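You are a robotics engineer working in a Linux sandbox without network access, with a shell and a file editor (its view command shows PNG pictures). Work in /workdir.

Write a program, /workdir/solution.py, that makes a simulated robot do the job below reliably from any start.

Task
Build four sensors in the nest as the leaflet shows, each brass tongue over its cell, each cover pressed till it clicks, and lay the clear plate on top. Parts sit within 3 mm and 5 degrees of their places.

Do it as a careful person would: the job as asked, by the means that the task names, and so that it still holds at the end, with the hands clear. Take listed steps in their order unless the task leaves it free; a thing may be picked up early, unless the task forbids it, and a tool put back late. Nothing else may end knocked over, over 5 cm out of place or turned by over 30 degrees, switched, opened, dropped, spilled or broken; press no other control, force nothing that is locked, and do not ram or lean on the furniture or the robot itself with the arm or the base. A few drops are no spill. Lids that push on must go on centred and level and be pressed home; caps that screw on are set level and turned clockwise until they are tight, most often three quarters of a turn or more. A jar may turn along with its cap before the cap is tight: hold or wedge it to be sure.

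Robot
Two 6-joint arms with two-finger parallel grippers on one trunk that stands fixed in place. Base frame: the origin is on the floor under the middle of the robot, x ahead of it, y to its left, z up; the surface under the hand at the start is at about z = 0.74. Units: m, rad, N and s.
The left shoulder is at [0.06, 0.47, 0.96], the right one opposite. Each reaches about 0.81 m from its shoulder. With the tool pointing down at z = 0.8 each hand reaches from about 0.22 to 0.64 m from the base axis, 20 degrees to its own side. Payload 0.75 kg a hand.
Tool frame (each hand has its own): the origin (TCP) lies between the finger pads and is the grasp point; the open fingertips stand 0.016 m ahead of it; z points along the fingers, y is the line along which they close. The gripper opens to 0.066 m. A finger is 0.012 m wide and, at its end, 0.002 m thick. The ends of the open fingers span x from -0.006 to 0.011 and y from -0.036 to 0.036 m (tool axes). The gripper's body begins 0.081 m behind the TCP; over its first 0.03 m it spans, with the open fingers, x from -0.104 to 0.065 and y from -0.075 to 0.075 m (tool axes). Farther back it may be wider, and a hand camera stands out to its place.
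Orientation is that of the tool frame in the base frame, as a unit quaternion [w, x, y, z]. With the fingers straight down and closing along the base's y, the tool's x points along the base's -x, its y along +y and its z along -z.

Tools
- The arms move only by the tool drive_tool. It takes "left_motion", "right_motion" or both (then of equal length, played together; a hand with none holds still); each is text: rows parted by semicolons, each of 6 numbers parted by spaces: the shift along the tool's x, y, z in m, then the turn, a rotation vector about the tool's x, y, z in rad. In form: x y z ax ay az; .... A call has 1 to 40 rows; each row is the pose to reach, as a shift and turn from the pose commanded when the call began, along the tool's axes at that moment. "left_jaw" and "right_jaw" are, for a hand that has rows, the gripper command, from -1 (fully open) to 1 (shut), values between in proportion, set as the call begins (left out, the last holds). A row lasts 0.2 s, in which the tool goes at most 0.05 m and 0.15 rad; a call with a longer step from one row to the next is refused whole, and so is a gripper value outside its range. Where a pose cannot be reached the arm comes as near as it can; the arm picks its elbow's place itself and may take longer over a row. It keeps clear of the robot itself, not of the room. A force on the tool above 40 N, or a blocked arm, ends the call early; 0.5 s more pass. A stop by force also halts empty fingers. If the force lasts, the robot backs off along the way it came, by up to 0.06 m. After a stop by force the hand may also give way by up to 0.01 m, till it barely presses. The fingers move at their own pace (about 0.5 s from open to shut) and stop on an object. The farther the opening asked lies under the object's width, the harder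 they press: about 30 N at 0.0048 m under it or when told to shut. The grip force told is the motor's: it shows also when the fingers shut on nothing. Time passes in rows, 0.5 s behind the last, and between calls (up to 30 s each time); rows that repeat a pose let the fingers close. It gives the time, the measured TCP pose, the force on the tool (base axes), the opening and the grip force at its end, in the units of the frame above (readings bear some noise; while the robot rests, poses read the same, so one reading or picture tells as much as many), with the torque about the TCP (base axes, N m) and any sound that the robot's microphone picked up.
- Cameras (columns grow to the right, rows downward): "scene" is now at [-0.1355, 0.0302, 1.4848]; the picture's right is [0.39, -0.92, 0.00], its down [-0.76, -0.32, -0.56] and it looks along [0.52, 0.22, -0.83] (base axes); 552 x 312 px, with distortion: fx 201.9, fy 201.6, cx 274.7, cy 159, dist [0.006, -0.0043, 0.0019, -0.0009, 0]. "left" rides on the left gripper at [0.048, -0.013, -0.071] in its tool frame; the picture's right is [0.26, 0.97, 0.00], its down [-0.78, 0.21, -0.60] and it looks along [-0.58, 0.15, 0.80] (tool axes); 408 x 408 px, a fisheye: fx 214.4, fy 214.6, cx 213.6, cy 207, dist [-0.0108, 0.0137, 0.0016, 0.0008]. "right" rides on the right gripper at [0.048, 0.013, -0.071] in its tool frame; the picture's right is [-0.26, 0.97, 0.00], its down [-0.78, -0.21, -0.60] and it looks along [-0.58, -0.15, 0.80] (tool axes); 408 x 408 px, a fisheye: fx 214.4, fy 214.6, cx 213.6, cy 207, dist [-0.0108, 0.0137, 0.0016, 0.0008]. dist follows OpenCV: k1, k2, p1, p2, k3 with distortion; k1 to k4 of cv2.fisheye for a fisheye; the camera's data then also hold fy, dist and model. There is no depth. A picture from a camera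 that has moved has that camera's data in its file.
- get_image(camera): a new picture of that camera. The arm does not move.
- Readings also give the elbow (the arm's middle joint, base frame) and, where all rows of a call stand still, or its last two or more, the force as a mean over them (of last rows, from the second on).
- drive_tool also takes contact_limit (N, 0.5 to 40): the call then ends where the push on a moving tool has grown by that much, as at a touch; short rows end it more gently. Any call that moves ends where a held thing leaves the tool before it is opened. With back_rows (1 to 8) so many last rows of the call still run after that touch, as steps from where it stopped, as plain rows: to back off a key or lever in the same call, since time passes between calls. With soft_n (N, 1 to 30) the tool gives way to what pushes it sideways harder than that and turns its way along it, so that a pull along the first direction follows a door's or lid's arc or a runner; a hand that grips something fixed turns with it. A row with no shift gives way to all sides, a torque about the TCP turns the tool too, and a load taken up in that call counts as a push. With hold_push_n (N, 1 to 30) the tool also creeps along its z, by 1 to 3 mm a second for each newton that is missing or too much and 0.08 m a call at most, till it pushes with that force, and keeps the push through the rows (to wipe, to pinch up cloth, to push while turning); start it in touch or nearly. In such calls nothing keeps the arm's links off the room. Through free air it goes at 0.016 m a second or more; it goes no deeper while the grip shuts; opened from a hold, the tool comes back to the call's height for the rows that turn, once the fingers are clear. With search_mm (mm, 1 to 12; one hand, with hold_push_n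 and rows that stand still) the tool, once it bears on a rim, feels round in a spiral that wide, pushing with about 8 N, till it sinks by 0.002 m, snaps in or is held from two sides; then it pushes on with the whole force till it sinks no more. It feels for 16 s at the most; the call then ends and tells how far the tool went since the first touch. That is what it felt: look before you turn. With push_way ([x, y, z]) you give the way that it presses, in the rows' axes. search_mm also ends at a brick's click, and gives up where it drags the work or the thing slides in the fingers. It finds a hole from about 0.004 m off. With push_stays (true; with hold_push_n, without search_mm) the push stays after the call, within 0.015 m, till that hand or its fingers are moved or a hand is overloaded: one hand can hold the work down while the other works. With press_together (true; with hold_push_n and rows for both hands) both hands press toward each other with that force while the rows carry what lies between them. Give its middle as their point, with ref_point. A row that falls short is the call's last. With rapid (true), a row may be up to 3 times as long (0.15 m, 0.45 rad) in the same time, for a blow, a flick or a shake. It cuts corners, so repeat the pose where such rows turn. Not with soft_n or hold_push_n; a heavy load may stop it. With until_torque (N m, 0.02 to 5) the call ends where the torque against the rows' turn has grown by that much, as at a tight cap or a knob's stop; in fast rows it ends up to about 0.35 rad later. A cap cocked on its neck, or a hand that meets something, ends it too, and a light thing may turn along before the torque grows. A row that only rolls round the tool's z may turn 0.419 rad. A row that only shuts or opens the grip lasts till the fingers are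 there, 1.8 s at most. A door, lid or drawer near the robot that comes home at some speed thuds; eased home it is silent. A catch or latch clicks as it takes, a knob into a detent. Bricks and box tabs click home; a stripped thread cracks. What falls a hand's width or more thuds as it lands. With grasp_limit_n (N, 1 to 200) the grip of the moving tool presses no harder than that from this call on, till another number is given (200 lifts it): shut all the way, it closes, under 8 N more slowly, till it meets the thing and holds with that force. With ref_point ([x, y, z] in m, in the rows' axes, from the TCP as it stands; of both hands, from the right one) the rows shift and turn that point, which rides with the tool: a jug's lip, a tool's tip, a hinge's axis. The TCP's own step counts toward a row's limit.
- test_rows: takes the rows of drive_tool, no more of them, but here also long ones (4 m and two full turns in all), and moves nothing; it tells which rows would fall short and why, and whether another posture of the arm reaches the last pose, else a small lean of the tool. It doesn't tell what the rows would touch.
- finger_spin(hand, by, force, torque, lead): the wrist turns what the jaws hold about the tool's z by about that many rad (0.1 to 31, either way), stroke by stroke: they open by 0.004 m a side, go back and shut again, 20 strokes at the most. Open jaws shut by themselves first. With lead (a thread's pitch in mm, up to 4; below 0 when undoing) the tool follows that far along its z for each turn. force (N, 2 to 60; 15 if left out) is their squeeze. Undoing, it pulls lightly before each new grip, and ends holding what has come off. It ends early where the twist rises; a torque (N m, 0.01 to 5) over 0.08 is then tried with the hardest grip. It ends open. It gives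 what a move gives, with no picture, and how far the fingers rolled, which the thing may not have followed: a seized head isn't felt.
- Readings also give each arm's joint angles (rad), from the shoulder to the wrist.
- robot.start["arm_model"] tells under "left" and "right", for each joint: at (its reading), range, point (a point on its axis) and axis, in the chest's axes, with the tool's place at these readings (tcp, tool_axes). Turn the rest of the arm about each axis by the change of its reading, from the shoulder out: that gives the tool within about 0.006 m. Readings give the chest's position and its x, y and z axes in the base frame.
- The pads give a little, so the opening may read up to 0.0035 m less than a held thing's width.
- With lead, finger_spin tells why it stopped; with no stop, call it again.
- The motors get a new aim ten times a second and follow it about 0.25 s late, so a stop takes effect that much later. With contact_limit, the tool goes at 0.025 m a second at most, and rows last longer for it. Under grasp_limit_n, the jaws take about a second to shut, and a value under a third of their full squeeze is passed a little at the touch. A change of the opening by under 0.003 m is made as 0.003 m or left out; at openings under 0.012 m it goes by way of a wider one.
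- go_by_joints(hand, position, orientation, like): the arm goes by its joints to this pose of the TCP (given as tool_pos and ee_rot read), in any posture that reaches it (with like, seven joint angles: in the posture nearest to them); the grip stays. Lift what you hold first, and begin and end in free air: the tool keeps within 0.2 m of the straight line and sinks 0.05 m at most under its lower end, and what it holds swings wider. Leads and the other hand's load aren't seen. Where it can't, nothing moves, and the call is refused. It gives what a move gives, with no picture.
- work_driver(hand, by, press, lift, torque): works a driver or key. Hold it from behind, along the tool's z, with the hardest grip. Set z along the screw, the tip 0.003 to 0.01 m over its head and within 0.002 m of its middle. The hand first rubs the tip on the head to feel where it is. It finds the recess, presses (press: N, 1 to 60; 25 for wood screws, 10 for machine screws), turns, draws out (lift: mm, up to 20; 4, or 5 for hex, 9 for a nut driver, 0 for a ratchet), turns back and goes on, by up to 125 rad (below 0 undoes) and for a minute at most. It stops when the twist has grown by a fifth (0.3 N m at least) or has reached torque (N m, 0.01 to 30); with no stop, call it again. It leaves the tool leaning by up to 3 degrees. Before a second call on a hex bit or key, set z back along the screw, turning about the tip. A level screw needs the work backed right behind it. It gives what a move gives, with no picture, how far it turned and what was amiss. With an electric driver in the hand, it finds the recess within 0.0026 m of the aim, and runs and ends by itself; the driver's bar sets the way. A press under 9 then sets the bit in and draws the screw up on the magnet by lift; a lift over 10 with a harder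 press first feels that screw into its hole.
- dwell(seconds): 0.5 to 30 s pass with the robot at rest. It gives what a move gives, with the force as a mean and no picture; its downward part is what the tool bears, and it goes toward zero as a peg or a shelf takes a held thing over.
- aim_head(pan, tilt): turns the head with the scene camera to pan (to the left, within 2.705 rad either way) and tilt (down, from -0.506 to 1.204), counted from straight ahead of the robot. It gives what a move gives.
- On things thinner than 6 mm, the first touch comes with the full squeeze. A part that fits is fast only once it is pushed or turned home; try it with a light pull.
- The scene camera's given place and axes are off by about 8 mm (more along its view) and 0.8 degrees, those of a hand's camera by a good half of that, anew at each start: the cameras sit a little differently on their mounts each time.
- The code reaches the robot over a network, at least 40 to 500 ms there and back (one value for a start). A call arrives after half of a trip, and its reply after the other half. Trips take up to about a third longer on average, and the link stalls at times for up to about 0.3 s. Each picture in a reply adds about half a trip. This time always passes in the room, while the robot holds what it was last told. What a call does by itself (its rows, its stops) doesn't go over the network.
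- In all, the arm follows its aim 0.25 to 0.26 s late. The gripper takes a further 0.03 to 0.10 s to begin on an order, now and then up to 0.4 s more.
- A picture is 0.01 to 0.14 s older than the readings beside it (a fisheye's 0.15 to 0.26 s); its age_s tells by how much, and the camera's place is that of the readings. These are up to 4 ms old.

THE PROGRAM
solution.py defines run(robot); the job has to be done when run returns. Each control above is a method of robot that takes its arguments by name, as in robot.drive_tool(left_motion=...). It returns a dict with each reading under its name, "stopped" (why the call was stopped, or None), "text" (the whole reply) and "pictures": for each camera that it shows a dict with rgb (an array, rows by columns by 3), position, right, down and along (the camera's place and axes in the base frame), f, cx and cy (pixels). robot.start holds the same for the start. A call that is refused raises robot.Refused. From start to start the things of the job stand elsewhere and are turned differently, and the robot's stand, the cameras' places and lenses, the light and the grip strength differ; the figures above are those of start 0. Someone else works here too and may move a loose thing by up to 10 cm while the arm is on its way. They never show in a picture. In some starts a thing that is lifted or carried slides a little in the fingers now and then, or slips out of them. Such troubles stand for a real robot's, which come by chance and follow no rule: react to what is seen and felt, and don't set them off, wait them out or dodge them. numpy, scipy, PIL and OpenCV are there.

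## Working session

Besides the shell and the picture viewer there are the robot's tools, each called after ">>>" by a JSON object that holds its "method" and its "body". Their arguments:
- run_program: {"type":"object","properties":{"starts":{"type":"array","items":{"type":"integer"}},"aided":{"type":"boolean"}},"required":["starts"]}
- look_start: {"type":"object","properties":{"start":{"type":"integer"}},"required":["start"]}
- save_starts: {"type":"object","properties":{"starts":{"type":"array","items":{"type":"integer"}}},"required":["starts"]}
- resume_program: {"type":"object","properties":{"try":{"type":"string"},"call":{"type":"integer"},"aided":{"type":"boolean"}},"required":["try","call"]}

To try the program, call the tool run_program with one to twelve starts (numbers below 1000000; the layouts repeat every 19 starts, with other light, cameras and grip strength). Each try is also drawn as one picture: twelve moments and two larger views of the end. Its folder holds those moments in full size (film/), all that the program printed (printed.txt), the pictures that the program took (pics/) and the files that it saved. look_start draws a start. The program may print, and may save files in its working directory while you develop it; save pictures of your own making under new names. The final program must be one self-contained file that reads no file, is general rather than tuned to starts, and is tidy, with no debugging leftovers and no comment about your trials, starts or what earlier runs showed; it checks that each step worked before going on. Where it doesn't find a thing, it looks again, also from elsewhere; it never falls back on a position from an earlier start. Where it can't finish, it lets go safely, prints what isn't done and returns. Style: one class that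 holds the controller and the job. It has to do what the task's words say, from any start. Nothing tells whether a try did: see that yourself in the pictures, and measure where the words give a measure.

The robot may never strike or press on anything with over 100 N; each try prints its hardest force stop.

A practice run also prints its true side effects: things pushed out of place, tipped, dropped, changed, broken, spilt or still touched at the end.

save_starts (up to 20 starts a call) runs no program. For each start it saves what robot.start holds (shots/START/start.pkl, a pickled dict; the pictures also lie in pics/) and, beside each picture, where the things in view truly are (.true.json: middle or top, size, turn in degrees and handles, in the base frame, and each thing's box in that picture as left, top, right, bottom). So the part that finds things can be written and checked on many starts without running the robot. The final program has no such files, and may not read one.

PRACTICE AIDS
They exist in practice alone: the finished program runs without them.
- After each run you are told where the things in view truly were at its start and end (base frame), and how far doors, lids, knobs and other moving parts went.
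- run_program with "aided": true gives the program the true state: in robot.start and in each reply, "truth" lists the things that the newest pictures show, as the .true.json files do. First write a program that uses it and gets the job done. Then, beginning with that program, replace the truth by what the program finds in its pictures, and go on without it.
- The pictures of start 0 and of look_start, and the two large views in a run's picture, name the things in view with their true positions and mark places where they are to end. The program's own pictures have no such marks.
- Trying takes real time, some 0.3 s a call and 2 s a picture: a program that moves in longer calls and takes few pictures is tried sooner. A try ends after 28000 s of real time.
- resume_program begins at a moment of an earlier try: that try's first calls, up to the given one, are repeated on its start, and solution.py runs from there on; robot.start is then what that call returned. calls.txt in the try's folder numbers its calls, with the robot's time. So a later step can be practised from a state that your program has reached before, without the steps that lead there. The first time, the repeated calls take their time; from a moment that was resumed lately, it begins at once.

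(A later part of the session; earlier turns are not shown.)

```bash
cd /workdir; cat src/e_plan.py src/f_ctl.py
```

```text
# ---------------------------------------------------------------- grips, seats and clearances

WIDEST = 0.066
OPEN_GRIPPER = joined([GRIPPER_BODY, finger_shape(WIDEST)])
PARKED = dict(left=pose((0.33, 0.52, 0.95)) @ DOWN, right=pose((0.33, -0.52, 0.95)) @ DOWN)
MAT_THICKNESS = 11 * MM

# Where each part sits (a shell in its pocket, the plate on the nest, the rest in the shell), how far
# over that place it meets its guides, how much play these leave, and its weight.
SEATS = dict(shell=Record(T=np.eye(4), entry=5 * MM, play=1.5 * MM, weight=0.3),
             cell=Record(T=pose((CELL_X * MM, 0, FLOOR * MM)), entry=3 * MM, play=1.0 * MM, weight=0.0),
             module=Record(T=pose((MODULE_X * MM, 0, FLOOR * MM)), entry=3 * MM, play=1.0 * MM, weight=0.0),
             cover=Record(T=pose((0, 0, 9.3 * MM)), entry=3 * MM, play=1.0 * MM, weight=0.1),
             plate=Record(T=pose((0, 0, 20.5 * MM)), entry=21.5 * MM, play=1.5 * MM, weight=2.5))
COVER_HOME = pose((0, 0, 8 * MM))
ENDS = {kind: np.array([[-x, 0, 0], [x, 0, 0], [0, -y, 0], [0, y, 0]]) * MM
        for kind, (x, y) in dict(shell=(36, 17), cell=(12, 12), module=(11, 10), cover=(36, 17), plate=(103, 20)).items()}


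def misplacement(kind, seat, T):
    """How far the ends and sides of a part lie from their places, along the axes of its guides."""
    miss = apply(inverse(seat) @ T, ENDS[kind]) - ENDS[kind]
    if kind == "cell":
        miss[:, :2] = apply(inverse(seat @ about(2, np.pi / 4)), T[:3, 3])[:2]
    return miss


def make_grips(width, turns, height, steepest=45, rough=False):
    """Tool poses in a part's axes: the pads' lowest point at this height, the tool leaning about the closing line."""
    grips = []
    for turn in turns:
        for lean in np.arange(-steepest, steepest + 1, 5) * DEG:
            corner = TIP + (4.8 * MM * np.clip(lean / 0.4, -1, 1), 0, 0)
            z = (height - min(2.5 * abs(lean), 1.3)) * MM + (4.8 * MM - abs(corner[0] - TIP[0])) * abs(np.sin(lean))
            T = flat(0, 0, z, turn * DEG) @ about(1, -lean) @ DOWN @ pose(-corner)
            cost = 3 * rough + ((lean + 0.15) / 0.5) ** 2 + (max(lean - 0.35, 0) / 0.15) ** 2
            grips.append(Record(T=T, width=width * MM, rough=rough, cost=cost))
    return grips


def beside_stem(grips, level):
    """These grips, shifted to either side until the fingers clear the shell's stem, which lies lower by level."""
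    edges = np.vstack([np.linspace((x0, 0, 15.75), (x1, 0, -44), 80) for x0, x1 in ((-1.7, -23.3), (7.9, 19.8))]) * MM
    shifted = []
    for grip in grips:
        x, _, z = (apply(grip.T, edges) / MM + level * UP).T
        for side in (-1, 1):
            shift = 3.5 + max((half - side * x[z < top]).max(initial=0) for half, top in ((8.9, 8), (6.75, 18.5)))
            if shift < 25:
                shifted.append(Record(T=pose((side * shift * MM, 0, 0)) @ grip.T, width=grip.width, rough=grip.rough,
                                      cost=grip.cost + (shift / 25) ** 4))
    return shifted


SKEW = (-22, 22, 158, 202)
GRIPS = dict(
    shell=beside_stem(make_grips(34, (0, 180), 3.4) + make_grips(42, SKEW, 3.0, rough=True), 0),
    cell=make_grips(24.5, (0, 90, 180, 270), 2.0),
    module=make_grips(23, (0, 180), 2.0) + make_grips(34.7, (48.5, 131.5, 228.5, 311.5), 2.0, rough=True),
    cover=beside_stem(make_grips(34, (0, 180), 4.5), LEDGE) + make_grips(42, SKEW, 3.5, rough=True),
    plate=make_grips(30, range(0, 360, 15), 17, 55),
    pin=make_grips(8, range(0, 360, 15), 24))


def approach_axes(T):
    """Axes for coming down on a grip: the second is its closing line, the third as near upright as can be."""
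    level = unit(np.cross(T[:3, 1], UP))
    return np.c_[level, T[:3, 1], np.cross(level, T[:3, 1])]


def backed_off(T, distance):
    return pose(approach_axes(T)[:, 2] * distance) @ T


def pressing_poses(arm, point):
    """Tool poses, with their costs, that put the shut fingers' end on a point and lean only in the arm's plane."""
    outward = np.arctan2(*(point - arm.shoulder)[1::-1])
    for lean in np.arange(0, 0.9, 0.05):
        for turn in (0, np.pi / 2, -np.pi / 2):
            corner = TIP + (4.8 * MM * min(lean / 0.1, 1) * np.cos(turn), 0, 0)
            yield flat(*point, outward) @ about(1, -lean) @ DOWN @ about(2, turn) @ pose(-corner), lean ** 2 + 0.2 * abs(turn)


def look_alikes(kind, T):
    """The poses in which a part looks the same."""
    turns = dict(cell=range(0, 360, 15), cover=(0, 180), plate=(0, 180)).get(kind, (0,))
    return [T @ about(2, turn * DEG) for turn in turns]


def strain(arm, T):
    """The cost of working at these tool poses: high when rolled or near the arm's limits, infinite beyond them."""
    within = reachable(arm, T, 2 * MM) & reachable(arm, pose(UP * 0.02) @ T, 1 * MM)
    q = joints_for(arm, T)
    cost = (np.maximum(stretch(arm, T) - 0.57, 0) / 0.022) ** 2 + (T[..., 2, 1] / 0.35) ** 2
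    cost += (q[..., 3] / 1.3) ** 6 + (np.maximum(0.6 - q[..., 4], 0) / 0.15) ** 2 + (q[..., 5] / 3) ** 6
    return np.where(within, cost, np.inf)


def drawn_in(arm, T):
    """The pose, drawn toward the shoulder as far as the arm's reach demands."""
    inward = unit((arm.shoulder - T[:3, 3] + HAND * T[:3, 2]) * (1, 1, 0))
    for distance in np.arange(0, 0.2, 1 * MM):
        if reachable(arm, pose(inward * distance) @ T):
            return pose(inward * distance) @ T
    return T


def depth_gap(points, solids, most):
    """The least distance of the points from the solids, negative inside them, up to a bound."""
    for solid in solids:
        low, high = solid.corners.min(0) - most, solid.corners.max(0) + most
        near = points[((points > low) & (points < high)).all(1)]
        most = (near @ solid.planes[:, :3].T + solid.planes[:, 3]).max(1).min(initial=most)
    return most


def distance_between(mover, T, fixed, most=0.012):
    points, solids = apply(T, mover.at), moved_solids(mover.solids, T)
    low, high = points.min(0) - most, points.max(0) + most
    near = [s for s in fixed.solids if (s.corners.max(0) > low).all() and (s.corners.min(0) < high).all()]
    inside = fixed.at[((fixed.at > low) & (fixed.at < high)).all(1)]
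    return min(depth_gap(points, near, most), depth_gap(inside, solids, most))


def droop(arm, q):
    """How far each joint sags under its load, and by how much more it trails through friction."""
    lever = -jacobian(arm, q, (0, 0, -0.11))[2]
    sag = lever * (0, 0.043, 0.033, 0.2, 0.023, 0)
    if arm.held is not None:
        sag = sag - jacobian(arm, q, TIP)[2] * SEATS[arm.held.kind].weight / STIFFNESS
    return sag, np.array([0.0045, 0.0015, 0.006, 0.001, 0.0, 0.003]) + np.abs(lever) * (0, 0.022, 0, 0, 0, 0)


STIFFNESS = np.array([43, 265, 227, 15, 37, 15])


def within_reach(q):
    return np.clip(q, JOINT_LOW + (0, 0, 0.13, 0, 0, -0.05), JOINT_HIGH + 0.05)


def slide_spread(held, deviations):
    """The covariance of a held part's pose, from deviations along and about the tool's axes at the fingertips."""
    X = pose(-TIP) @ held
    A = np.kron(np.eye(2), X[:3, :3].T)
    A[:3, 3:] = X[:3, :3].T @ np.cross(np.eye(3), X[:3, 3]).T
    return A @ np.diag(np.square(deviations)) @ A.T


# ---------------------------------------------------------------- the controller and the job

STEPS = ([("shell", (0, 1, 2, 3))] + [(kind, pockets) for pockets in ((0,), (1, 2, 3)) for kind in ("cell", "module", "cover")]
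         + [("plate", (0,))])
OPEN_WIDE, OPEN_NARROW = 10 * MM, 5 * MM
RELAY_COST = 4.0
PADS = TIP + np.array([[0, -0.02, 0], [0, 0.02, 0]])
PRESSES = (8, 14, 18, 21, 24, 27, 30, 33, 36)
MOST_SETBACKS, MOST_SURVEYS, MOST_MOVES, MOST_LANDINGS, MOST_PULLS = 40, 6, 12, 12, 6
MOST_LAG, EASY_REACH, LEEWAY = 6 * MM, 0.633, 0.037
NEST_SURE = 0.3
TURNABOUT = np.array([0.002, 0.001, 0.001, 0.004, 0.004, 0.004])


class Mishap(Exception):
    """A step went wrong in a way that can be made good."""


class CannotFinish(Exception):
    """The job can't be carried on."""


class SensorBuilder:
    """Drives both arms, keeps track of the things on the bench and does the job."""

    def __init__(self, robot):
        self.robot, self.reading = robot, robot.start
        self.arms = [self.new_arm("left", -1), self.new_arm("right", 1)]
        self.nest, self.mat_height, self.far_edge = None, MAT_HEIGHT, 0.68
        self.loose, self.sensors = [], [{} for _ in POCKETS]
        self.missing, self.attempts, self.surveys, self.pulls = [], [], 0, 0
        self.nest_lost = self.snapped = False
        self.mat = self.taken = self.nest_home = None

    def new_arm(self, name, side):
        arm = Record(name=name, side=side, shoulder=np.array([0.06, -0.47 * side, 0.96]), offset=np.zeros(6),
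                     command=None, goal=None, way=np.zeros(6), adrift=False, held=None, parked=True)
        picture = self.reading["pictures"][name]
        axes = Rotation.from_matrix(np.c_[picture["right"], picture["down"], picture["along"]]).as_matrix()
        arm.mount = inverse(self.read_pose(arm)) @ pose(picture["position"], axes)
        return arm

    # ------------------------------------------------------------ moving

    def read_pose(self, arm):
        w, x, y, z = self.reading[arm.name + "_ee_rot"]
        return pose(self.reading[arm.name + "_tool_pos"], Rotation.from_quat([x, y, z, w]).as_matrix())

    def gap(self, arm):
        return self.reading[arm.name + "_finger_gap"]

    def joints(self, arm):
        return joints_for(arm, self.read_pose(arm)) + arm.offset

    def tool(self, arm):
        return tool_pose(arm, self.joints(arm))

    def anchor(self, arm, T):
        """Goes to a pose given outright, so that the pose from which rows count is known."""
        x, y, z, w = Rotation.from_matrix(T[:3, :3]).as_quat()
        self.reading = self.robot.go_by_joints(
            hand=arm.name, position=T[:3, 3].tolist(), orientation=[float(w), float(x), float(y), float(z)],
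            like=np.insert(joints_for(arm, T), 2, 0).tolist())
        arm.command, arm.goal, arm.adrift = T, self.joints(arm), False

    def regain(self, arm):
        """Backs off upward after a stop and anchors the arm anew."""
        self.lift(arm, 0.06, 0.01)
        try:
            self.anchor(arm, arm.command)
        except self.robot.Refused:
            self.lift(arm, 0.06, 0.01)
            self.anchor(arm, PARKED[arm.name])

    def send(self, arm, aims, gap=None):
        """Plays joint aims as rows."""
        rows, last = [], arm.command
        for aim in aims:
            start = joints_for(arm, last)
            step = change(last, tool_pose(arm, aim))
            count = int(max(norm(step[:3]) / 0.04, np.abs(aim - start).sum() / 0.2, norm(step[3:]) / 0.125)) + 1
            rows += [tool_pose(arm, start + (aim - start) * (k + 1) / count) for k in range(count)]
            last = rows[-1]
        for first in range(0, len(rows), 40):
            batch = rows[first:first + 40]
            order = {arm.name + "_motion": "; ".join(" ".join(f"{v:.6f}" for v in change(arm.command, T)) for T in batch)}
            if gap is not None:
                order[arm.name + "_jaw"] = float(np.clip(1 - 2 * gap / WIDEST, -1, 1))
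            self.reading = self.robot.drive_tool(**order)
            arm.command = batch[-1]
            self.snapped |= "snap" in (self.reading.get("heard") or "")
            if self.reading["stopped"]:
                arm.command, arm.goal, arm.adrift = self.read_pose(arm), self.joints(arm), True
                raise Mishap(self.reading["stopped"].split(";")[0])

    def follow(self, arm, path, gap=None):
        """Follows joint angles, leading each joint by as much as its load and friction hold it back."""
        aims = []
        for q in path:
            arm.way, arm.goal = np.clip(arm.way + (q - arm.goal) / TURNABOUT, -1, 1), q
            sag, friction = droop(arm, q)
            aims.append(within_reach(q - arm.offset - sag + friction * arm.way))
        self.send(arm, aims + aims[-1:], gap)

    def glide(self, arm, T, step=8 * MM, gap=None):
        """Moves the tool in a straight line to a pose."""
        start = tool_pose(arm, arm.goal)
        way = change(start, T)
        count = int(max(norm(way[:3]) / step, norm(way[3:]) / 0.08)) + 1
        self.follow(arm, [joints_for(arm, changed(start, way * (k + 1) / count)) for k in range(count)], gap)

    def lift(self, arm, height, step=4 * MM, gap=None):
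        self.glide(arm, drawn_in(arm, raised(tool_pose(arm, arm.goal), height)), step, gap)

    def set_gap(self, arm, gap):
        self.send(arm, [joints_for(arm, arm.command)] * 4, gap)

    @staticmethod
    def way_down(arm, drop, points, shifts, axes, step):
        """Poses that lower the tool while the wrist alone, which sticks least, shifts these points of it sideways."""
        rows = np.vstack([axes.T[:2] @ jacobian(arm, arm.goal, point)[:3, 3:] for point in points])
        wrist = np.linalg.solve(rows.T @ rows + np.eye(3) * 1e-4, rows.T @ shifts[:, :2].ravel())
        start = tool_pose(arm, arm.goal + np.r_[0, 0, 0, wrist])
        drop += (apply(start, points) - apply(tool_pose(arm, arm.goal), points)).mean(0) @ axes[:, 2]
        return [pose(-axes[:, 2] * depth) @ start for depth in np.linspace(0, drop, int(abs(drop) / step) + 2)[1:]]

    def home_in(self, arm, T, points, gains=(1.0, 0.7, 0.5, 0.5, 0.5, 0.5)):
        """Comes down onto a pose in ever shorter steps, which average out the tremor; false if it is held up."""
        axes = approach_axes(T)
        for k, gain in enumerate(gains):
            miss = (apply(self.tool(arm), points) - apply(T, points)) @ axes
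            above = miss[:, 2].mean()
            if k >= 2 and abs(above) < 1.2 * MM and norm(miss[:, :2]).max() < 1.0 * MM:
                break
            if (apply(self.tool(arm), points) - apply(tool_pose(arm, arm.goal), points)).mean(0) @ axes[:, 2] > MOST_LAG:
                return False
            drop = min(0.55 * above + 1 * MM, above) * (abs(above) > 1.2 * MM)
            self.follow(arm, [joints_for(arm, S) for S in self.way_down(arm, drop, points, -gain * miss, axes, 1.5 * MM)])
        return True

    def land(self, arm, T, points):
        """Comes down the last bit, slanting inward, since an arm that bears on something slides outward."""
        miss = apply(self.tool(arm), points) - apply(T, points)
        path = self.way_down(arm, min(miss[:, 2].mean() + 1 * MM, 10 * MM), points, -0.3 * miss, np.eye(3), 0.7 * MM)
        inward = unit((arm.shoulder - T[:3, 3]) * (1, 1, 0))
        slants = [0.28 * max(4 * MM - S[2, 3] + path[-1][2, 3], 0) for S in path]
        self.follow(arm, [joints_for(arm, pose(inward * slant) @ S) for slant, S in zip(slants, path)])

    def aloft(self, arm, T):
        """The pose, raised over all that stands on the bench and kept off the leaflet behind it."""
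        points = OPEN_GRIPPER.at if arm.held is None else np.vstack(
            [OPEN_GRIPPER.at, apply(arm.held.grip, SHAPES[arm.held.kind].at)])
        points = apply(T, points)
        rise = max(self.mat_height + NEST_HEIGHT + PIN_HEIGHT + 0.018 - points[:, 2].min(), 0)
        back = max((points[:, 0] - 0.4 * (points[:, 2] + rise - self.mat_height)).max() - self.far_edge, 0)
        return drawn_in(arm, pose((-back, 0, rise)) @ T)

    def travel(self, arm, T, gap=None):
        """Goes up, across and down to a pose, with the other arm out of the way."""
        for other in self.arms:
            if other is not arm and not other.parked:
                self.park(other)
        arm.parked = False
        here, there = tool_pose(arm, arm.goal), self.aloft(arm, T)
        start, end = joints_for(arm, self.aloft(arm, here)), joints_for(arm, there)
        if norm(tool_pose(arm, start)[:3, 3] - here[:3, 3]) > 4 * MM:
            self.glide(arm, tool_pose(arm, start), step=0.02)
        count = int(np.abs(end - start).max() / 0.1) + 1
        across = [tool_pose(arm, start + (end - start) * (k + 1) / count) for k in range(count)]
        self.follow(arm, [joints_for(arm, self.aloft(arm, S)) for S in across], gap)
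        if norm(self.tool(arm)[:3, 3] - there[:3, 3]) > 9 * MM:
            self.anchor(arm, arm.command)
        if norm(there[:3, 3] - T[:3, 3]) > 1 * MM:
            self.glide(arm, T, step=0.015)

    def park(self, arm):
        arm.parked = True
        self.travel(arm, PARKED[arm.name])
        arm.parked = True

    # ------------------------------------------------------------ looking

    def look(self, arm):
        view = make_view(self.robot.get_image(camera=arm.name)["pictures"][arm.name])
        view.arm, view.q, view.gap = arm, self.joints(arm) - arm.offset, self.gap(arm)
        return self.placed(view)

    @staticmethod
    def placed(view):
        """Gives a view its camera's pose and its gripper's mask, by the arm's present calibration."""
        arm = view.arm
        view.T = arm.mount
        view.between = view.lit & ~silhouette(view, BODY_IN_VIEW.solids, 3)
        view.free = view.between & ~silhouette(view, finger_shape(view.gap).solids, 3)
        view.T, view.blurred = tool_pose(arm, view.q + arm.offset) @ arm.mount, {}
        return view

    def viewpoint(self, arm, point, distance, twist, lean=0.0):
        """A tool pose well above the bench from which the camera sees the point clear of the fingers."""
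        outward = np.arctan2(*(point - arm.shoulder)[1::-1])
        for tilt in np.arange(lean, 1.0, 0.05):
            aimed = flat(*point, outward) @ about(1, -tilt) @ about(2, twist) @ about(1, 0.15) @ DOWN
            for away in np.arange(distance, 0.4, 0.01):
                T = aimed @ pose(-arm.mount[:3, 3] - away * CLEAR_SIGHT)
                if apply(T, OPEN_GRIPPER.at)[:, 2].min() > self.mat_height + 0.1:
                    break
            if reachable(arm, T, 0.012):
                return T
        return None

    def look_at(self, arm, point, stations):
        """Pictures of a point from those stations (distance, twist, lean) that the arm can reach."""
        for station in stations:
            if (T := self.viewpoint(arm, point, *station)) is not None:
                self.travel(arm, self.aloft(arm, T), WIDEST if arm.held is None else None)
                yield self.look(arm)

    def nearest_arm(self, point):
        return min(self.arms, key=lambda arm: norm(point - arm.shoulder) + 0.03 * arm.parked)

    def survey(self, arm):
        """Pictures of this arm's half of the bench; each new survey is taken from other places."""
        views, aside = [], (0, 1, -1)[self.surveys % 3]
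        for x, y, twist, lean in SURVEY:
            point = np.array([x - 0.02 * aside, -arm.side * (y + 0.05 * aside), self.mat_height])
            outward = np.arctan2(*(point - arm.shoulder)[1::-1])
            views += self.look_at(arm, point, [(0.225, arm.side * (twist + 0.4 * aside) - outward, lean)])
        return views

    # ------------------------------------------------------------ calibrating

    def calibrate_mount(self, arm, views):
        """Finds where the camera sits on the gripper from the fingers' outlines."""
        plain = [Record(**{**vars(view), "T": arm.mount, "free": view.lit, "blurred": {}}) for view in views]
        fingers, cov = finger_shape(views[0].gap), spread(6 * MM, 6 * MM, 0.006, 0.006)
        shifts = grid((12 * MM, 1.5 * MM), (12 * MM, 1.5 * MM), (9 * MM, 3 * MM))
        found = best_of(fit(plain, fingers, T, cov, (5, 4, 3, 2, 2), np.eye(4))
                        for view in plain[:3] for T in search(view, fingers, [np.eye(4)], shifts, keep=2))
        arm.mount = arm.seen_mount = inverse(found.T) @ arm.mount
        arm.mount_cov = found.cov * len(views) + spread(0.1 * MM, 0.1 * MM, 0.001, 0.001)
        return found.score

    def spot_nest(self, view, cov):
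        """Finds the nest anywhere in a view, starting from pairs of its red arrows."""
        height = self.mat_height + NEST_HEIGHT
        arrows, guesses = red_marks(view, height), []
        known = [apply(pocket, ARROW_MIDDLE) for pocket in POCKETS]
        for k, a in enumerate(arrows):
            for b in arrows[:k]:
                for c, d in ((0, 1), (1, 0), (0, 2), (2, 0), (0, 3), (1, 2)):
                    if abs(norm(b - a) / norm(known[d] - known[c]) - 1) < 0.16:
                        yaw = np.arctan2(*(b - a)[1::-1]) - np.arctan2(*(known[d] - known[c])[1::-1])
                        guesses.append(flat(*(a + b) / 2, yaw) @ pose(-(known[c] + known[d]) / 2))
        guesses.sort(key=lambda T: -sum(min(norm(apply(T, known) - a)) < 0.02 for a in arrows))
        return best_of(fit([view], SHAPES["nest"], T, cov, (14, 10, 8, 6, 4, 3, 2, 2)) for T in guesses[:6])

    def calibrate_joints(self, sightings):
        """Finds the joints' offsets, the cameras' mounts and the nest's pose that best explain the sightings."""
        first = levelled(self.nest.T)

        def unpack(x):
            for k, arm in enumerate(self.arms):
                arm.offset = x[12 * k:12 * k + 6]
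                arm.mount = inverse(changed(np.eye(4), x[12 * k + 6:12 * k + 12])) @ arm.seen_mount
            self.nest.T = first @ flat(*x[24:])

        def misfit(x):
            unpack(x)
            terms = [[(self.nest.T[2, 3] - NEST_HEIGHT - MAT_HEIGHT) / 0.01]]
            for k, arm in enumerate(self.arms):
                terms += [arm.offset / 0.04, whiten(arm.mount_cov) @ x[12 * k + 6:12 * k + 12]]
            for view, seen, weight in sightings:
                camera = tool_pose(view.arm, view.q + view.arm.offset) @ view.arm.mount
                terms.append(weight @ change(camera @ seen, self.nest.T))
            return np.concatenate(terms)

        result = least_squares(misfit, np.zeros(28), loss="soft_l1", f_scale=2.0, x_scale=0.01)
        unpack(result.x)
        self.mat_height = self.nest.T[2, 3] - NEST_HEIGHT
        return np.sqrt(np.mean(result.fun[25:] ** 2))

    def sight_nest(self, views):
        """The views that show the nest well, each with the nest's pose in its camera's axes and a weight."""
        sightings = []
        for view in views:
            found = self.spot_nest(self.placed(view), spread(0.03, 0.02, 0.08, 0.15))
            if found.score > 0.33 and found.amount > 150:
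                weight = whiten(4 * found.cov + spread(0.6 * MM, 0.6 * MM, 0.003, 0.003))
                self.nest = self.nest or Record(T=found.T)
                sightings.append((view, inverse(view.T) @ nearest_half_turn(found.T, self.nest.T), weight))
        return sightings

    def get_bearings(self):
        """Surveys the bench, finds the nest and calibrates both arms on it; gives the pictures taken."""
        for arm in self.arms:
            self.anchor(arm, PARKED[arm.name])
        while self.surveys < 3:
            views, self.nest, fingers_seen = [], None, True
            for arm in self.arms:
                own = self.survey(arm)
                fingers_seen &= self.calibrate_mount(arm, own) > 0.35
                views += own
            self.surveys += 1
            sightings = self.sight_nest(views)
            if sightings and fingers_seen:
                near = [view for arm in self.arms[::-1] for view in self.look_at(arm, self.nest.T[:3, 3], CALIBRATION_VIEWS)]
                sightings += self.sight_nest(near)
                fewest = min(sum(view.arm is arm for view, _, _ in sightings) for arm in self.arms)
                if fewest >= 3 and self.calibrate_joints(sightings) < 1.8:
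                    return [self.placed(view) for view in views + near]
        raise CannotFinish("the nest was not found")
```

```bash
cd /workdir; sed -n 1,300p src/g_job.py
```

```text
    # ------------------------------------------------------------ knowing where things are

    def assembly(self):
        """The nest with all that sits in it, in its own axes."""
        pieces = [SHAPES["nest"]]
        for sensor in self.sensors:
            for kind in sensor:
                if kind in ("shell", "cover") or kind != "plate" and "cover" not in sensor:
                    pieces.append(moved(SHAPES[kind], sensor[kind] if kind == "shell" else sensor["shell"] @ sensor[kind]))
        return joined(pieces)

    def seat(self, kind, pocket):
        """The pose that a part has when it is home."""
        if kind == "plate":
            return self.nest.T @ SEATS[kind].T
        return self.nest.T @ (POCKETS[pocket] if kind == "shell" else self.sensors[pocket]["shell"] @ SEATS[kind].T)

    def obstacles(self, but=None):
        return joined([moved(self.assembly(), self.nest.T)]
                      + [moved(SHAPES[part.kind], part.T) for part in self.loose if part is not but])

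    def open_ground(self):
        """The map's cells on and round the mat that no known thing covers."""
        near = (map_distance(self.mat) < 0.1) & (np.abs(MAP[..., 0] - self.far_edge + 0.19) < 0.195)
        return near & (map_distance(map_outline(self.obstacles().solids)) > 4 * MM)

    def count(self, kind):
        """How many parts of a kind have no known place."""
        known = sum(kind in sensor for sensor in self.sensors) + sum(part.kind == kind for part in self.loose)
        return KINDS[kind].count - known

    def note_loose(self, kind, T):
        self.loose.append(Record(kind=kind, T=T, moves=0, misfit=False))

    def forget(self, part):
        self.loose = [other for other in self.loose if other is not part]

    def discover(self, views, kind):
        """Looks for the missing parts of a kind on the open ground that these views show."""
        if not self.count(kind):
            return
        traits, fits = KINDS[kind], []
        from_edge = map_distance(self.mat) + map_distance(~self.mat)
        for place in blobs(views, kind, self.mat_height, self.open_ground()):
            fits.append(identify(views, kind, place, self.mat_height, LEVEL))
            if len(fits) < 20 and (fits[-1].score < traits.sure or from_edge[map_cell(place)] < traits.blob[2] * MM):
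                fits.append(identify(views, kind, place, self.mat_height, TILTS))
                fits[-1].score -= 0.03
        for found in sorted(fits, key=lambda result: -result.score):
            if self.count(kind) and found.score > 0.8 * traits.sure and self.open_ground()[map_cell(found.T[:3, 3])]:
                self.note_loose(kind, found.T)

    def discover_on_nest(self, views, kind, point, radius):
        """Looks for a missing part that has fallen on or against the nest near a point."""
        if not self.count(kind):
            return
        traits, ground = KINDS[kind], self.nest.T[2, 3] + 8 * MM - KINDS[kind].rest
        near = map_distance(map_outline(moved(self.assembly(), self.nest.T).solids)) < 0.02
        places = ring(point[:2] + grid(*[(radius, 1.8 * traits.reach)] * 2), ground + traits.blob[0] * MM)
        places = sorted(places[near[map_cell(places)]], key=lambda place: norm(place - point))
        known = [self.seat(kind, pocket) for pocket, sensor in enumerate(self.sensors) if kind in sensor]
        known += [part.T for part in self.loose if part.kind == kind]
        if kind == "cover":
            known += [self.seat("shell", pocket) for pocket in range(len(POCKETS))]
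        for tilts in (LEVEL, TILTS):
            fits = [identify(views, kind, place, ground, tilts) for place in places[:None if tilts is LEVEL else 12]]
            found = best_of(found for found in fits if found.score and all(norm(found.T[:3, 3] - T[:3, 3]) > 5 * MM for T in known))
            if found.score > traits.sure * 0.8:
                self.note_loose(kind, found.T)
                return

    def take_stock(self, views):
        """Maps the mat and finds the parts on it."""
        shares = colour_map(views, self.mat_height)
        if self.mat is None:
            self.mat = mat_outline(shares)
            self.far_edge = MAP[self.mat][:, 0].max() + 0.015
        self.taken = cv2.morphologyEx((shares[..., MAT] < 0.5).astype(np.uint8), cv2.MORPH_OPEN, np.ones((2, 2), np.uint8)) > 0
        for kind in KINDS:
            self.discover(views, kind)

    def tries_at(self, point):
        return [attempt for attempt in self.attempts if norm((attempt.place - point)[:2]) < 0.012]

    def seek(self, kind, point):
        """Looks from all round for a part that went missing near a point."""
        if len(self.tries_at(point)) % 4 == 3:
            return self.seek_everywhere()
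        point = np.r_[point[:2], self.mat_height]
        views = list(self.look_at(self.nearest_arm(point), point, ALL_ROUND))
        if not self.open_ground()[map_cell(point)]:
            self.discover_on_nest(views, kind, point, 0.05)
        self.discover(views, kind)
        return self.discover_on_nest(views, kind, point, 0.05)

    def seek_everywhere(self):
        """Surveys the whole bench anew, and then the nest."""
        if self.surveys >= MOST_SURVEYS:
            raise CannotFinish("a part can't be found or can't be brought to its place")
        views = [view for arm in self.arms for view in self.survey(arm)]
        self.surveys += 1
        self.loose = [part for part in self.loose if part.T[2, 3] > self.nest.T[2, 3] - 2 * MM]
        self.take_stock(views)
        if any(self.count(kind) for kind in KINDS):
            middle = self.nest.T[:3, 3]
            views += self.look_at(self.nearest_arm(middle), middle, ALL_ROUND)
            for kind in KINDS:
                self.discover_on_nest(views, kind, middle, 0.14)

    def seek_nest(self):
        """Finds the nest again after it was moved."""
        shape, point = self.assembly(), self.nest.T[:3, 3]
        turns = [levelled(self.nest.T) @ about(2, yaw * DEG) for yaw in range(-40, 41, 4)]
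        shifts, cov = grid((0.12, 6 * MM), (0.12, 6 * MM), (0, 1)), spread(0.01, 3 * MM, 0.01, 0.05)
        for view in self.look_at(self.nearest_arm(point), point, ALL_ROUND):
            others = self.held_solids(view)
            found = best_of(fit([view], shape, T, cov, (10, 8, 6, 4, 3, 2, 2), others=others)
                            for T in search(view, shape, turns, shifts, 3.0, 8, others))
            if found.score > NEST_SURE:
                self.nest.T, self.nest_lost = found.T, False
                return
        raise CannotFinish("the nest was not found again")

    def relocate(self, views, part, radius):
        """Fits a loose part near where it was last seen."""
        shape, others, fits = SHAPES[part.kind], self.obstacles(but=part).solids, []
        shifts = grid((radius, 2 * MM), (radius, 2 * MM), (2 * MM, 2 * MM))
        for expected, tilt, bonus in [(levelled(part.T), 0.008, 0.04)] * bool(slope_of(part.T) < 0.09) + [(part.T, 0.12, 0)]:
            turns = [expected @ about(2, turn) for turn in ((0,) if part.kind == "cell" else (-0.06, 0, 0.06))]
            for T in search(views[-1], shape, turns, shifts, others=others):
                found = fit(views, shape, T, spread(radius, 3 * MM, tilt, 0.1), (5, 4, 3, 2, 2), expected, others, 0.5 * MM)
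                fits.append((judged(found, views, part.kind).score + bonus, found))
        _, found = max(fits, key=lambda pair: pair[0])
        if found.score < KINDS[part.kind].sure * max(0.85 - 0.1 * len(self.tries_at(part.T[:3, 3])), 0.5):
            self.lose(part, part.T[:3, 3], f"a {part.kind} is not where it was")
        part.T = found.T
        return found

    def lose(self, part, point, why):
        self.forget(part)
        self.missing.append((part.kind, point))
        raise Mishap(why)

    def track_nest(self, view, radius):
        """Measures the nest's pose anew, as this arm in this posture finds it."""
        shape, others = self.assembly(), self.held_solids(view)
        cov = spread(radius, radius / 2, radius * 2, radius * 3)
        starts = search(view, shape, [self.nest.T], grid((radius, radius / 4), (radius, radius / 4), (0, 1)), 2.0, 2, others)
        found = best_of(fit([view], shape, T, cov, (7, 5, 3, 2, 2), self.nest.T, others) for T in starts)
        if found.score < NEST_SURE * 0.8:
            self.nest_lost = True
            raise Mishap("the nest is not where it was")
        self.nest.T = found.T
        return found

    def track_shell(self, view, pocket, doubt):
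        """Measures how a shell sits within the play of its pocket."""
        sensor, around = self.sensors[pocket], self.obstacles().solids
        T = self.nest.T @ sensor["shell"]
        others = around + self.held_solids(view)
        found = fit([view], SHAPES["shell"], T, spread(doubt, 0.2 * MM, 0.002, doubt * 20), (3, 2, 2), others=others)
        if found.score > 0.25:
            within = inverse(self.nest.T) @ found.T
            sensor["shell"] = flat(*within[:2, 3], 0, yaw_of(within))
        return found

    @staticmethod
    def held_solids(view):
        held = view.arm.held
        if held is None or held.kind == "plate":
            return []
        return moved_solids(SHAPES[held.kind].solids, view.T @ inverse(view.arm.mount) @ held.grip)

    def holds(self, arm):
        """Whether the fingers stand as far apart as the held part should keep them."""
        return abs(self.gap(arm) - arm.held.width + 1.5 * MM) < (12 * MM if arm.held.rough else 3.5 * MM)

    def track_held(self, view):
        """Measures how the part sits in the fingers; it may have slid since the last look."""
        arm, part = view.arm, view.arm.held
        tool, shape = view.T @ inverse(arm.mount), SHAPES[part.kind]
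        swivel = 0.1 if part.rough else 0.02 if part.kind == "plate" else 0.008
        roll = dict(module=0.08, cell=0.04).get(part.kind, 0.02)
        cov = slide_spread(part.grip, (1.5 * MM, 0.3 * MM, 1.5 * MM, max(roll, swivel), 0.05, swivel))
        between = Record(**{**vars(view), "free": view.between, "blurred": {}})
        fingers = moved_solids(finger_shape(round(view.gap + 1.3 * MM, 3)).solids, tool)
        found = fit([between], shape, tool @ part.grip, cov, (5, 4, 3, 2, 2), others=fingers)
        pitched = [tool @ pose(TIP) @ about(1, pitch) @ pose(-TIP) @ part.grip for pitch in np.arange(-0.3, 0.31, 0.06)]
        slides = grid((9 * MM, 1.5 * MM), (0, 1), (6 * MM, 2 * MM)) @ tool[:3, :3].T
        slid = best_of(fit([between], shape, T, cov, (4, 3, 2, 2), others=fingers)
                       for T in search(between, shape, pitched, slides, 1.0, others=fingers))
        found = slid if slid.score > found.score + 0.05 else found
        if found.score < 0.18 or not self.holds(arm):
            raise Mishap(f"the {part.kind} does not sit well in the fingers")
        part.grip = inverse(tool) @ found.T
        return found

    # ------------------------------------------------------------ planning

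    def has_room(self, T, gap, obstacles):
        """Whether the open gripper keeps clear of everything at this pose and just above it."""
        fingers = finger_shape(round(gap, 3))
        points, body = apply(T, fingers.at), apply(T, GRIPPER_BODY.at)
        floor = [self.mat_height - MAT_THICKNESS * ~self.mat[map_cell(p)] for p in (points, body)]
        if (points[:, 2] - floor[0]).min() < -3 * MM or (body[:, 2] - floor[1]).min() < 10 * MM:
            return False
        if (body[:, 0] - 0.4 * (body[:, 2] - self.mat_height)).max() > self.far_edge:
            return False
        return all(distance_between(fingers, S, obstacles) > 0.5 * MM and distance_between(GRIPPER_BODY, S, obstacles) > 7 * MM
                   for S in (T, backed_off(T, 5 * MM)))

    def options(self, kind, T, rough):
        """All grips of a part at this pose that an arm can reach, the easiest first."""
        grips = [grip for grip in GRIPS[kind] if rough or not grip.rough]
        tools = T @ np.array([grip.T for grip in grips])
        found = [Record(arm=arm, grip=grip, T=tool, cost=cost) for arm in self.arms
                 for grip, tool, cost in zip(grips, tools, strain(arm, tools)) if cost < np.inf]
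        return sorted(found, key=lambda option: option.cost + option.grip.cost)

    def roomy(self, options, kind, T, but, opening, most):
        """The first so many options that leave the gripper room."""
        obstacles, good = joined([self.obstacles(but), moved(SHAPES[kind], T)]), []
        for option in options:
            if len(good) < most and self.has_room(option.T, option.grip.width + opening, obstacles):
                good.append(option)
        return good

    def wariness(self, part, arm, T):
        """The cost of taking a part in a way that has been tried on it at this place before."""
        return sum(0.3 + 0.9 * (attempt.arm is arm and norm(change(attempt.T, T)[3:]) < 0.15)
                   for attempt in self.tries_at(part.T[:3, 3]))

    def plan_direct(self, part, pocket, endings, opening):
        """The easiest way to take a part with a grip that also serves at its seat."""
        plans = []
        for T in look_alikes(part.kind, part.T):
            for end in endings:
                cost = float(strain(end.arm, T @ end.grip.T)) + end.cost + end.grip.cost
                if cost < np.inf:
                    plans.append(Record(part=part, pocket=pocket, arm=end.arm, grip=end.grip, source=T, T=T @ end.grip.T, relay=None,
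                                        opening=opening, cost=cost + self.wariness(part, end.arm, T @ end.grip.T)))
        return self.roomy(sorted(plans, key=lambda plan: plan.cost), part.kind, part.T, part, opening, 1)

    def free_places(self, kind):
        """The poses in which a part could be laid on the mat, and how far each keeps from other things."""
        shape = SHAPES[kind]
        room = map_distance(self.taken | ~self.mat | map_outline(self.obstacles().solids))
        spots = MAP[::5, ::5][room[::5, ::5] > 0.016]
        poses = np.array([flat(x, y, self.mat_height, yaw * DEG) for x, y in spots for yaw in range(0, 360, 20)]).reshape(-1, 4, 4)
        outline = np.c_[shape.at, np.ones(len(shape.at))][::max(1, len(shape.at) // 80)]
        margin = room[map_cell((poses @ outline.T).transpose(0, 2, 1))].min(1)
        return poses[margin > 7 * MM], margin[margin > 7 * MM]

    def plan_relay(self, part, pocket, endings, opening):
        """A way to lay a part down on the mat where a grip that serves at its seat can take it."""
        starts = self.roomy(self.options(part.kind, part.T, True), part.kind, part.T, part, opening, 16)
        poses, margin = self.free_places(part.kind)
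        if not (starts and len(poses)):
            return []
        lay = np.array([strain(s.arm, poses @ s.grip.T) + s.cost + s.grip.cost + self.wariness(part, s.arm, s.T) for s in starts])
        turns = look_alikes(part.kind, np.eye(4))[::3 if part.kind == "cell" else 1]
        takes = [(end, turn) for end in endings[:24] for turn in turns]
        take = np.array([strain(end.arm, poses @ turn @ end.grip.T) + end.cost + end.grip.cost for end, turn in takes])
        total = lay.min(0) + take.min(0) + 0.02 / margin
        for k in np.argsort(total)[:60]:
            start, (end, turn), T = starts[lay[:, k].argmin()], takes[take[:, k].argmin()], poses[k]
            both = [Record(T=T @ start.grip.T, grip=start.grip), Record(T=T @ turn @ end.grip.T, grip=end.grip)]
            if total[k] < np.inf and len(self.roomy(both, part.kind, T, part, OPEN_WIDE + 6 * MM, 2)) == 2:
                return [Record(part=part, pocket=pocket, arm=start.arm, grip=start.grip, source=part.T, T=start.T,
                               relay=T, opening=opening, cost=total[k] + RELAY_COST + 2 * part.moves)]
        return []

    def plan(self, kind, pockets):
        """The easiest move that brings a loose part of this kind to one of these pockets, or toward it."""
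        parts, endings = [part for part in self.loose if part.kind == kind], {}
        parts = [part for part in parts if part.T[2, 3] > self.nest.T[2, 3] - 2 * MM] or parts
        for pocket in pockets:
            T = raised(self.seat(kind, pocket), min(SEATS[kind].entry * 0.6, 3 * MM))
            on_seat = next((part for part in parts if norm(part.T[:3, 3] - T[:3, 3]) < 0.04), None)
            endings[pocket] = self.roomy(self.options(kind, T, False), kind, T, on_seat, OPEN_NARROW, 60)
        tasks = [(part, pocket, endings[pocket]) for pocket in pockets for part in parts if endings[pocket]]
        for opening in (OPEN_WIDE, OPEN_NARROW):
            plans = [plan for task in tasks for plan in self.plan_direct(*task, opening)]
            for task in tasks:
                if all(plan.cost > RELAY_COST + 3 and plan.relay is None for plan in plans):
                    plans += self.plan_relay(*task, opening)
            if plans:
                return min(plans, key=lambda plan: plan.cost)
        return None

    # ------------------------------------------------------------ handling parts

    def close_on(self, arm, T, width):
        """Comes down on a grip and shuts the fingers; where a finger meets the ground, they close in first."""
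        self.home_in(arm, backed_off(T, 8 * MM), PADS, (1.0,))
        if not self.home_in(arm, T, PADS, (0.7, 0.5, 0.5, 0.5)):
            self.set_gap(arm, width + 2 * MM)
            if norm(self.tool(arm)[:3, 3] - T[:3, 3]) > 4 * MM:
                self.glide(arm, backed_off(T, 0.02), gap=width + OPEN_WIDE)
                raise Mishap("the fingers were held up")
```

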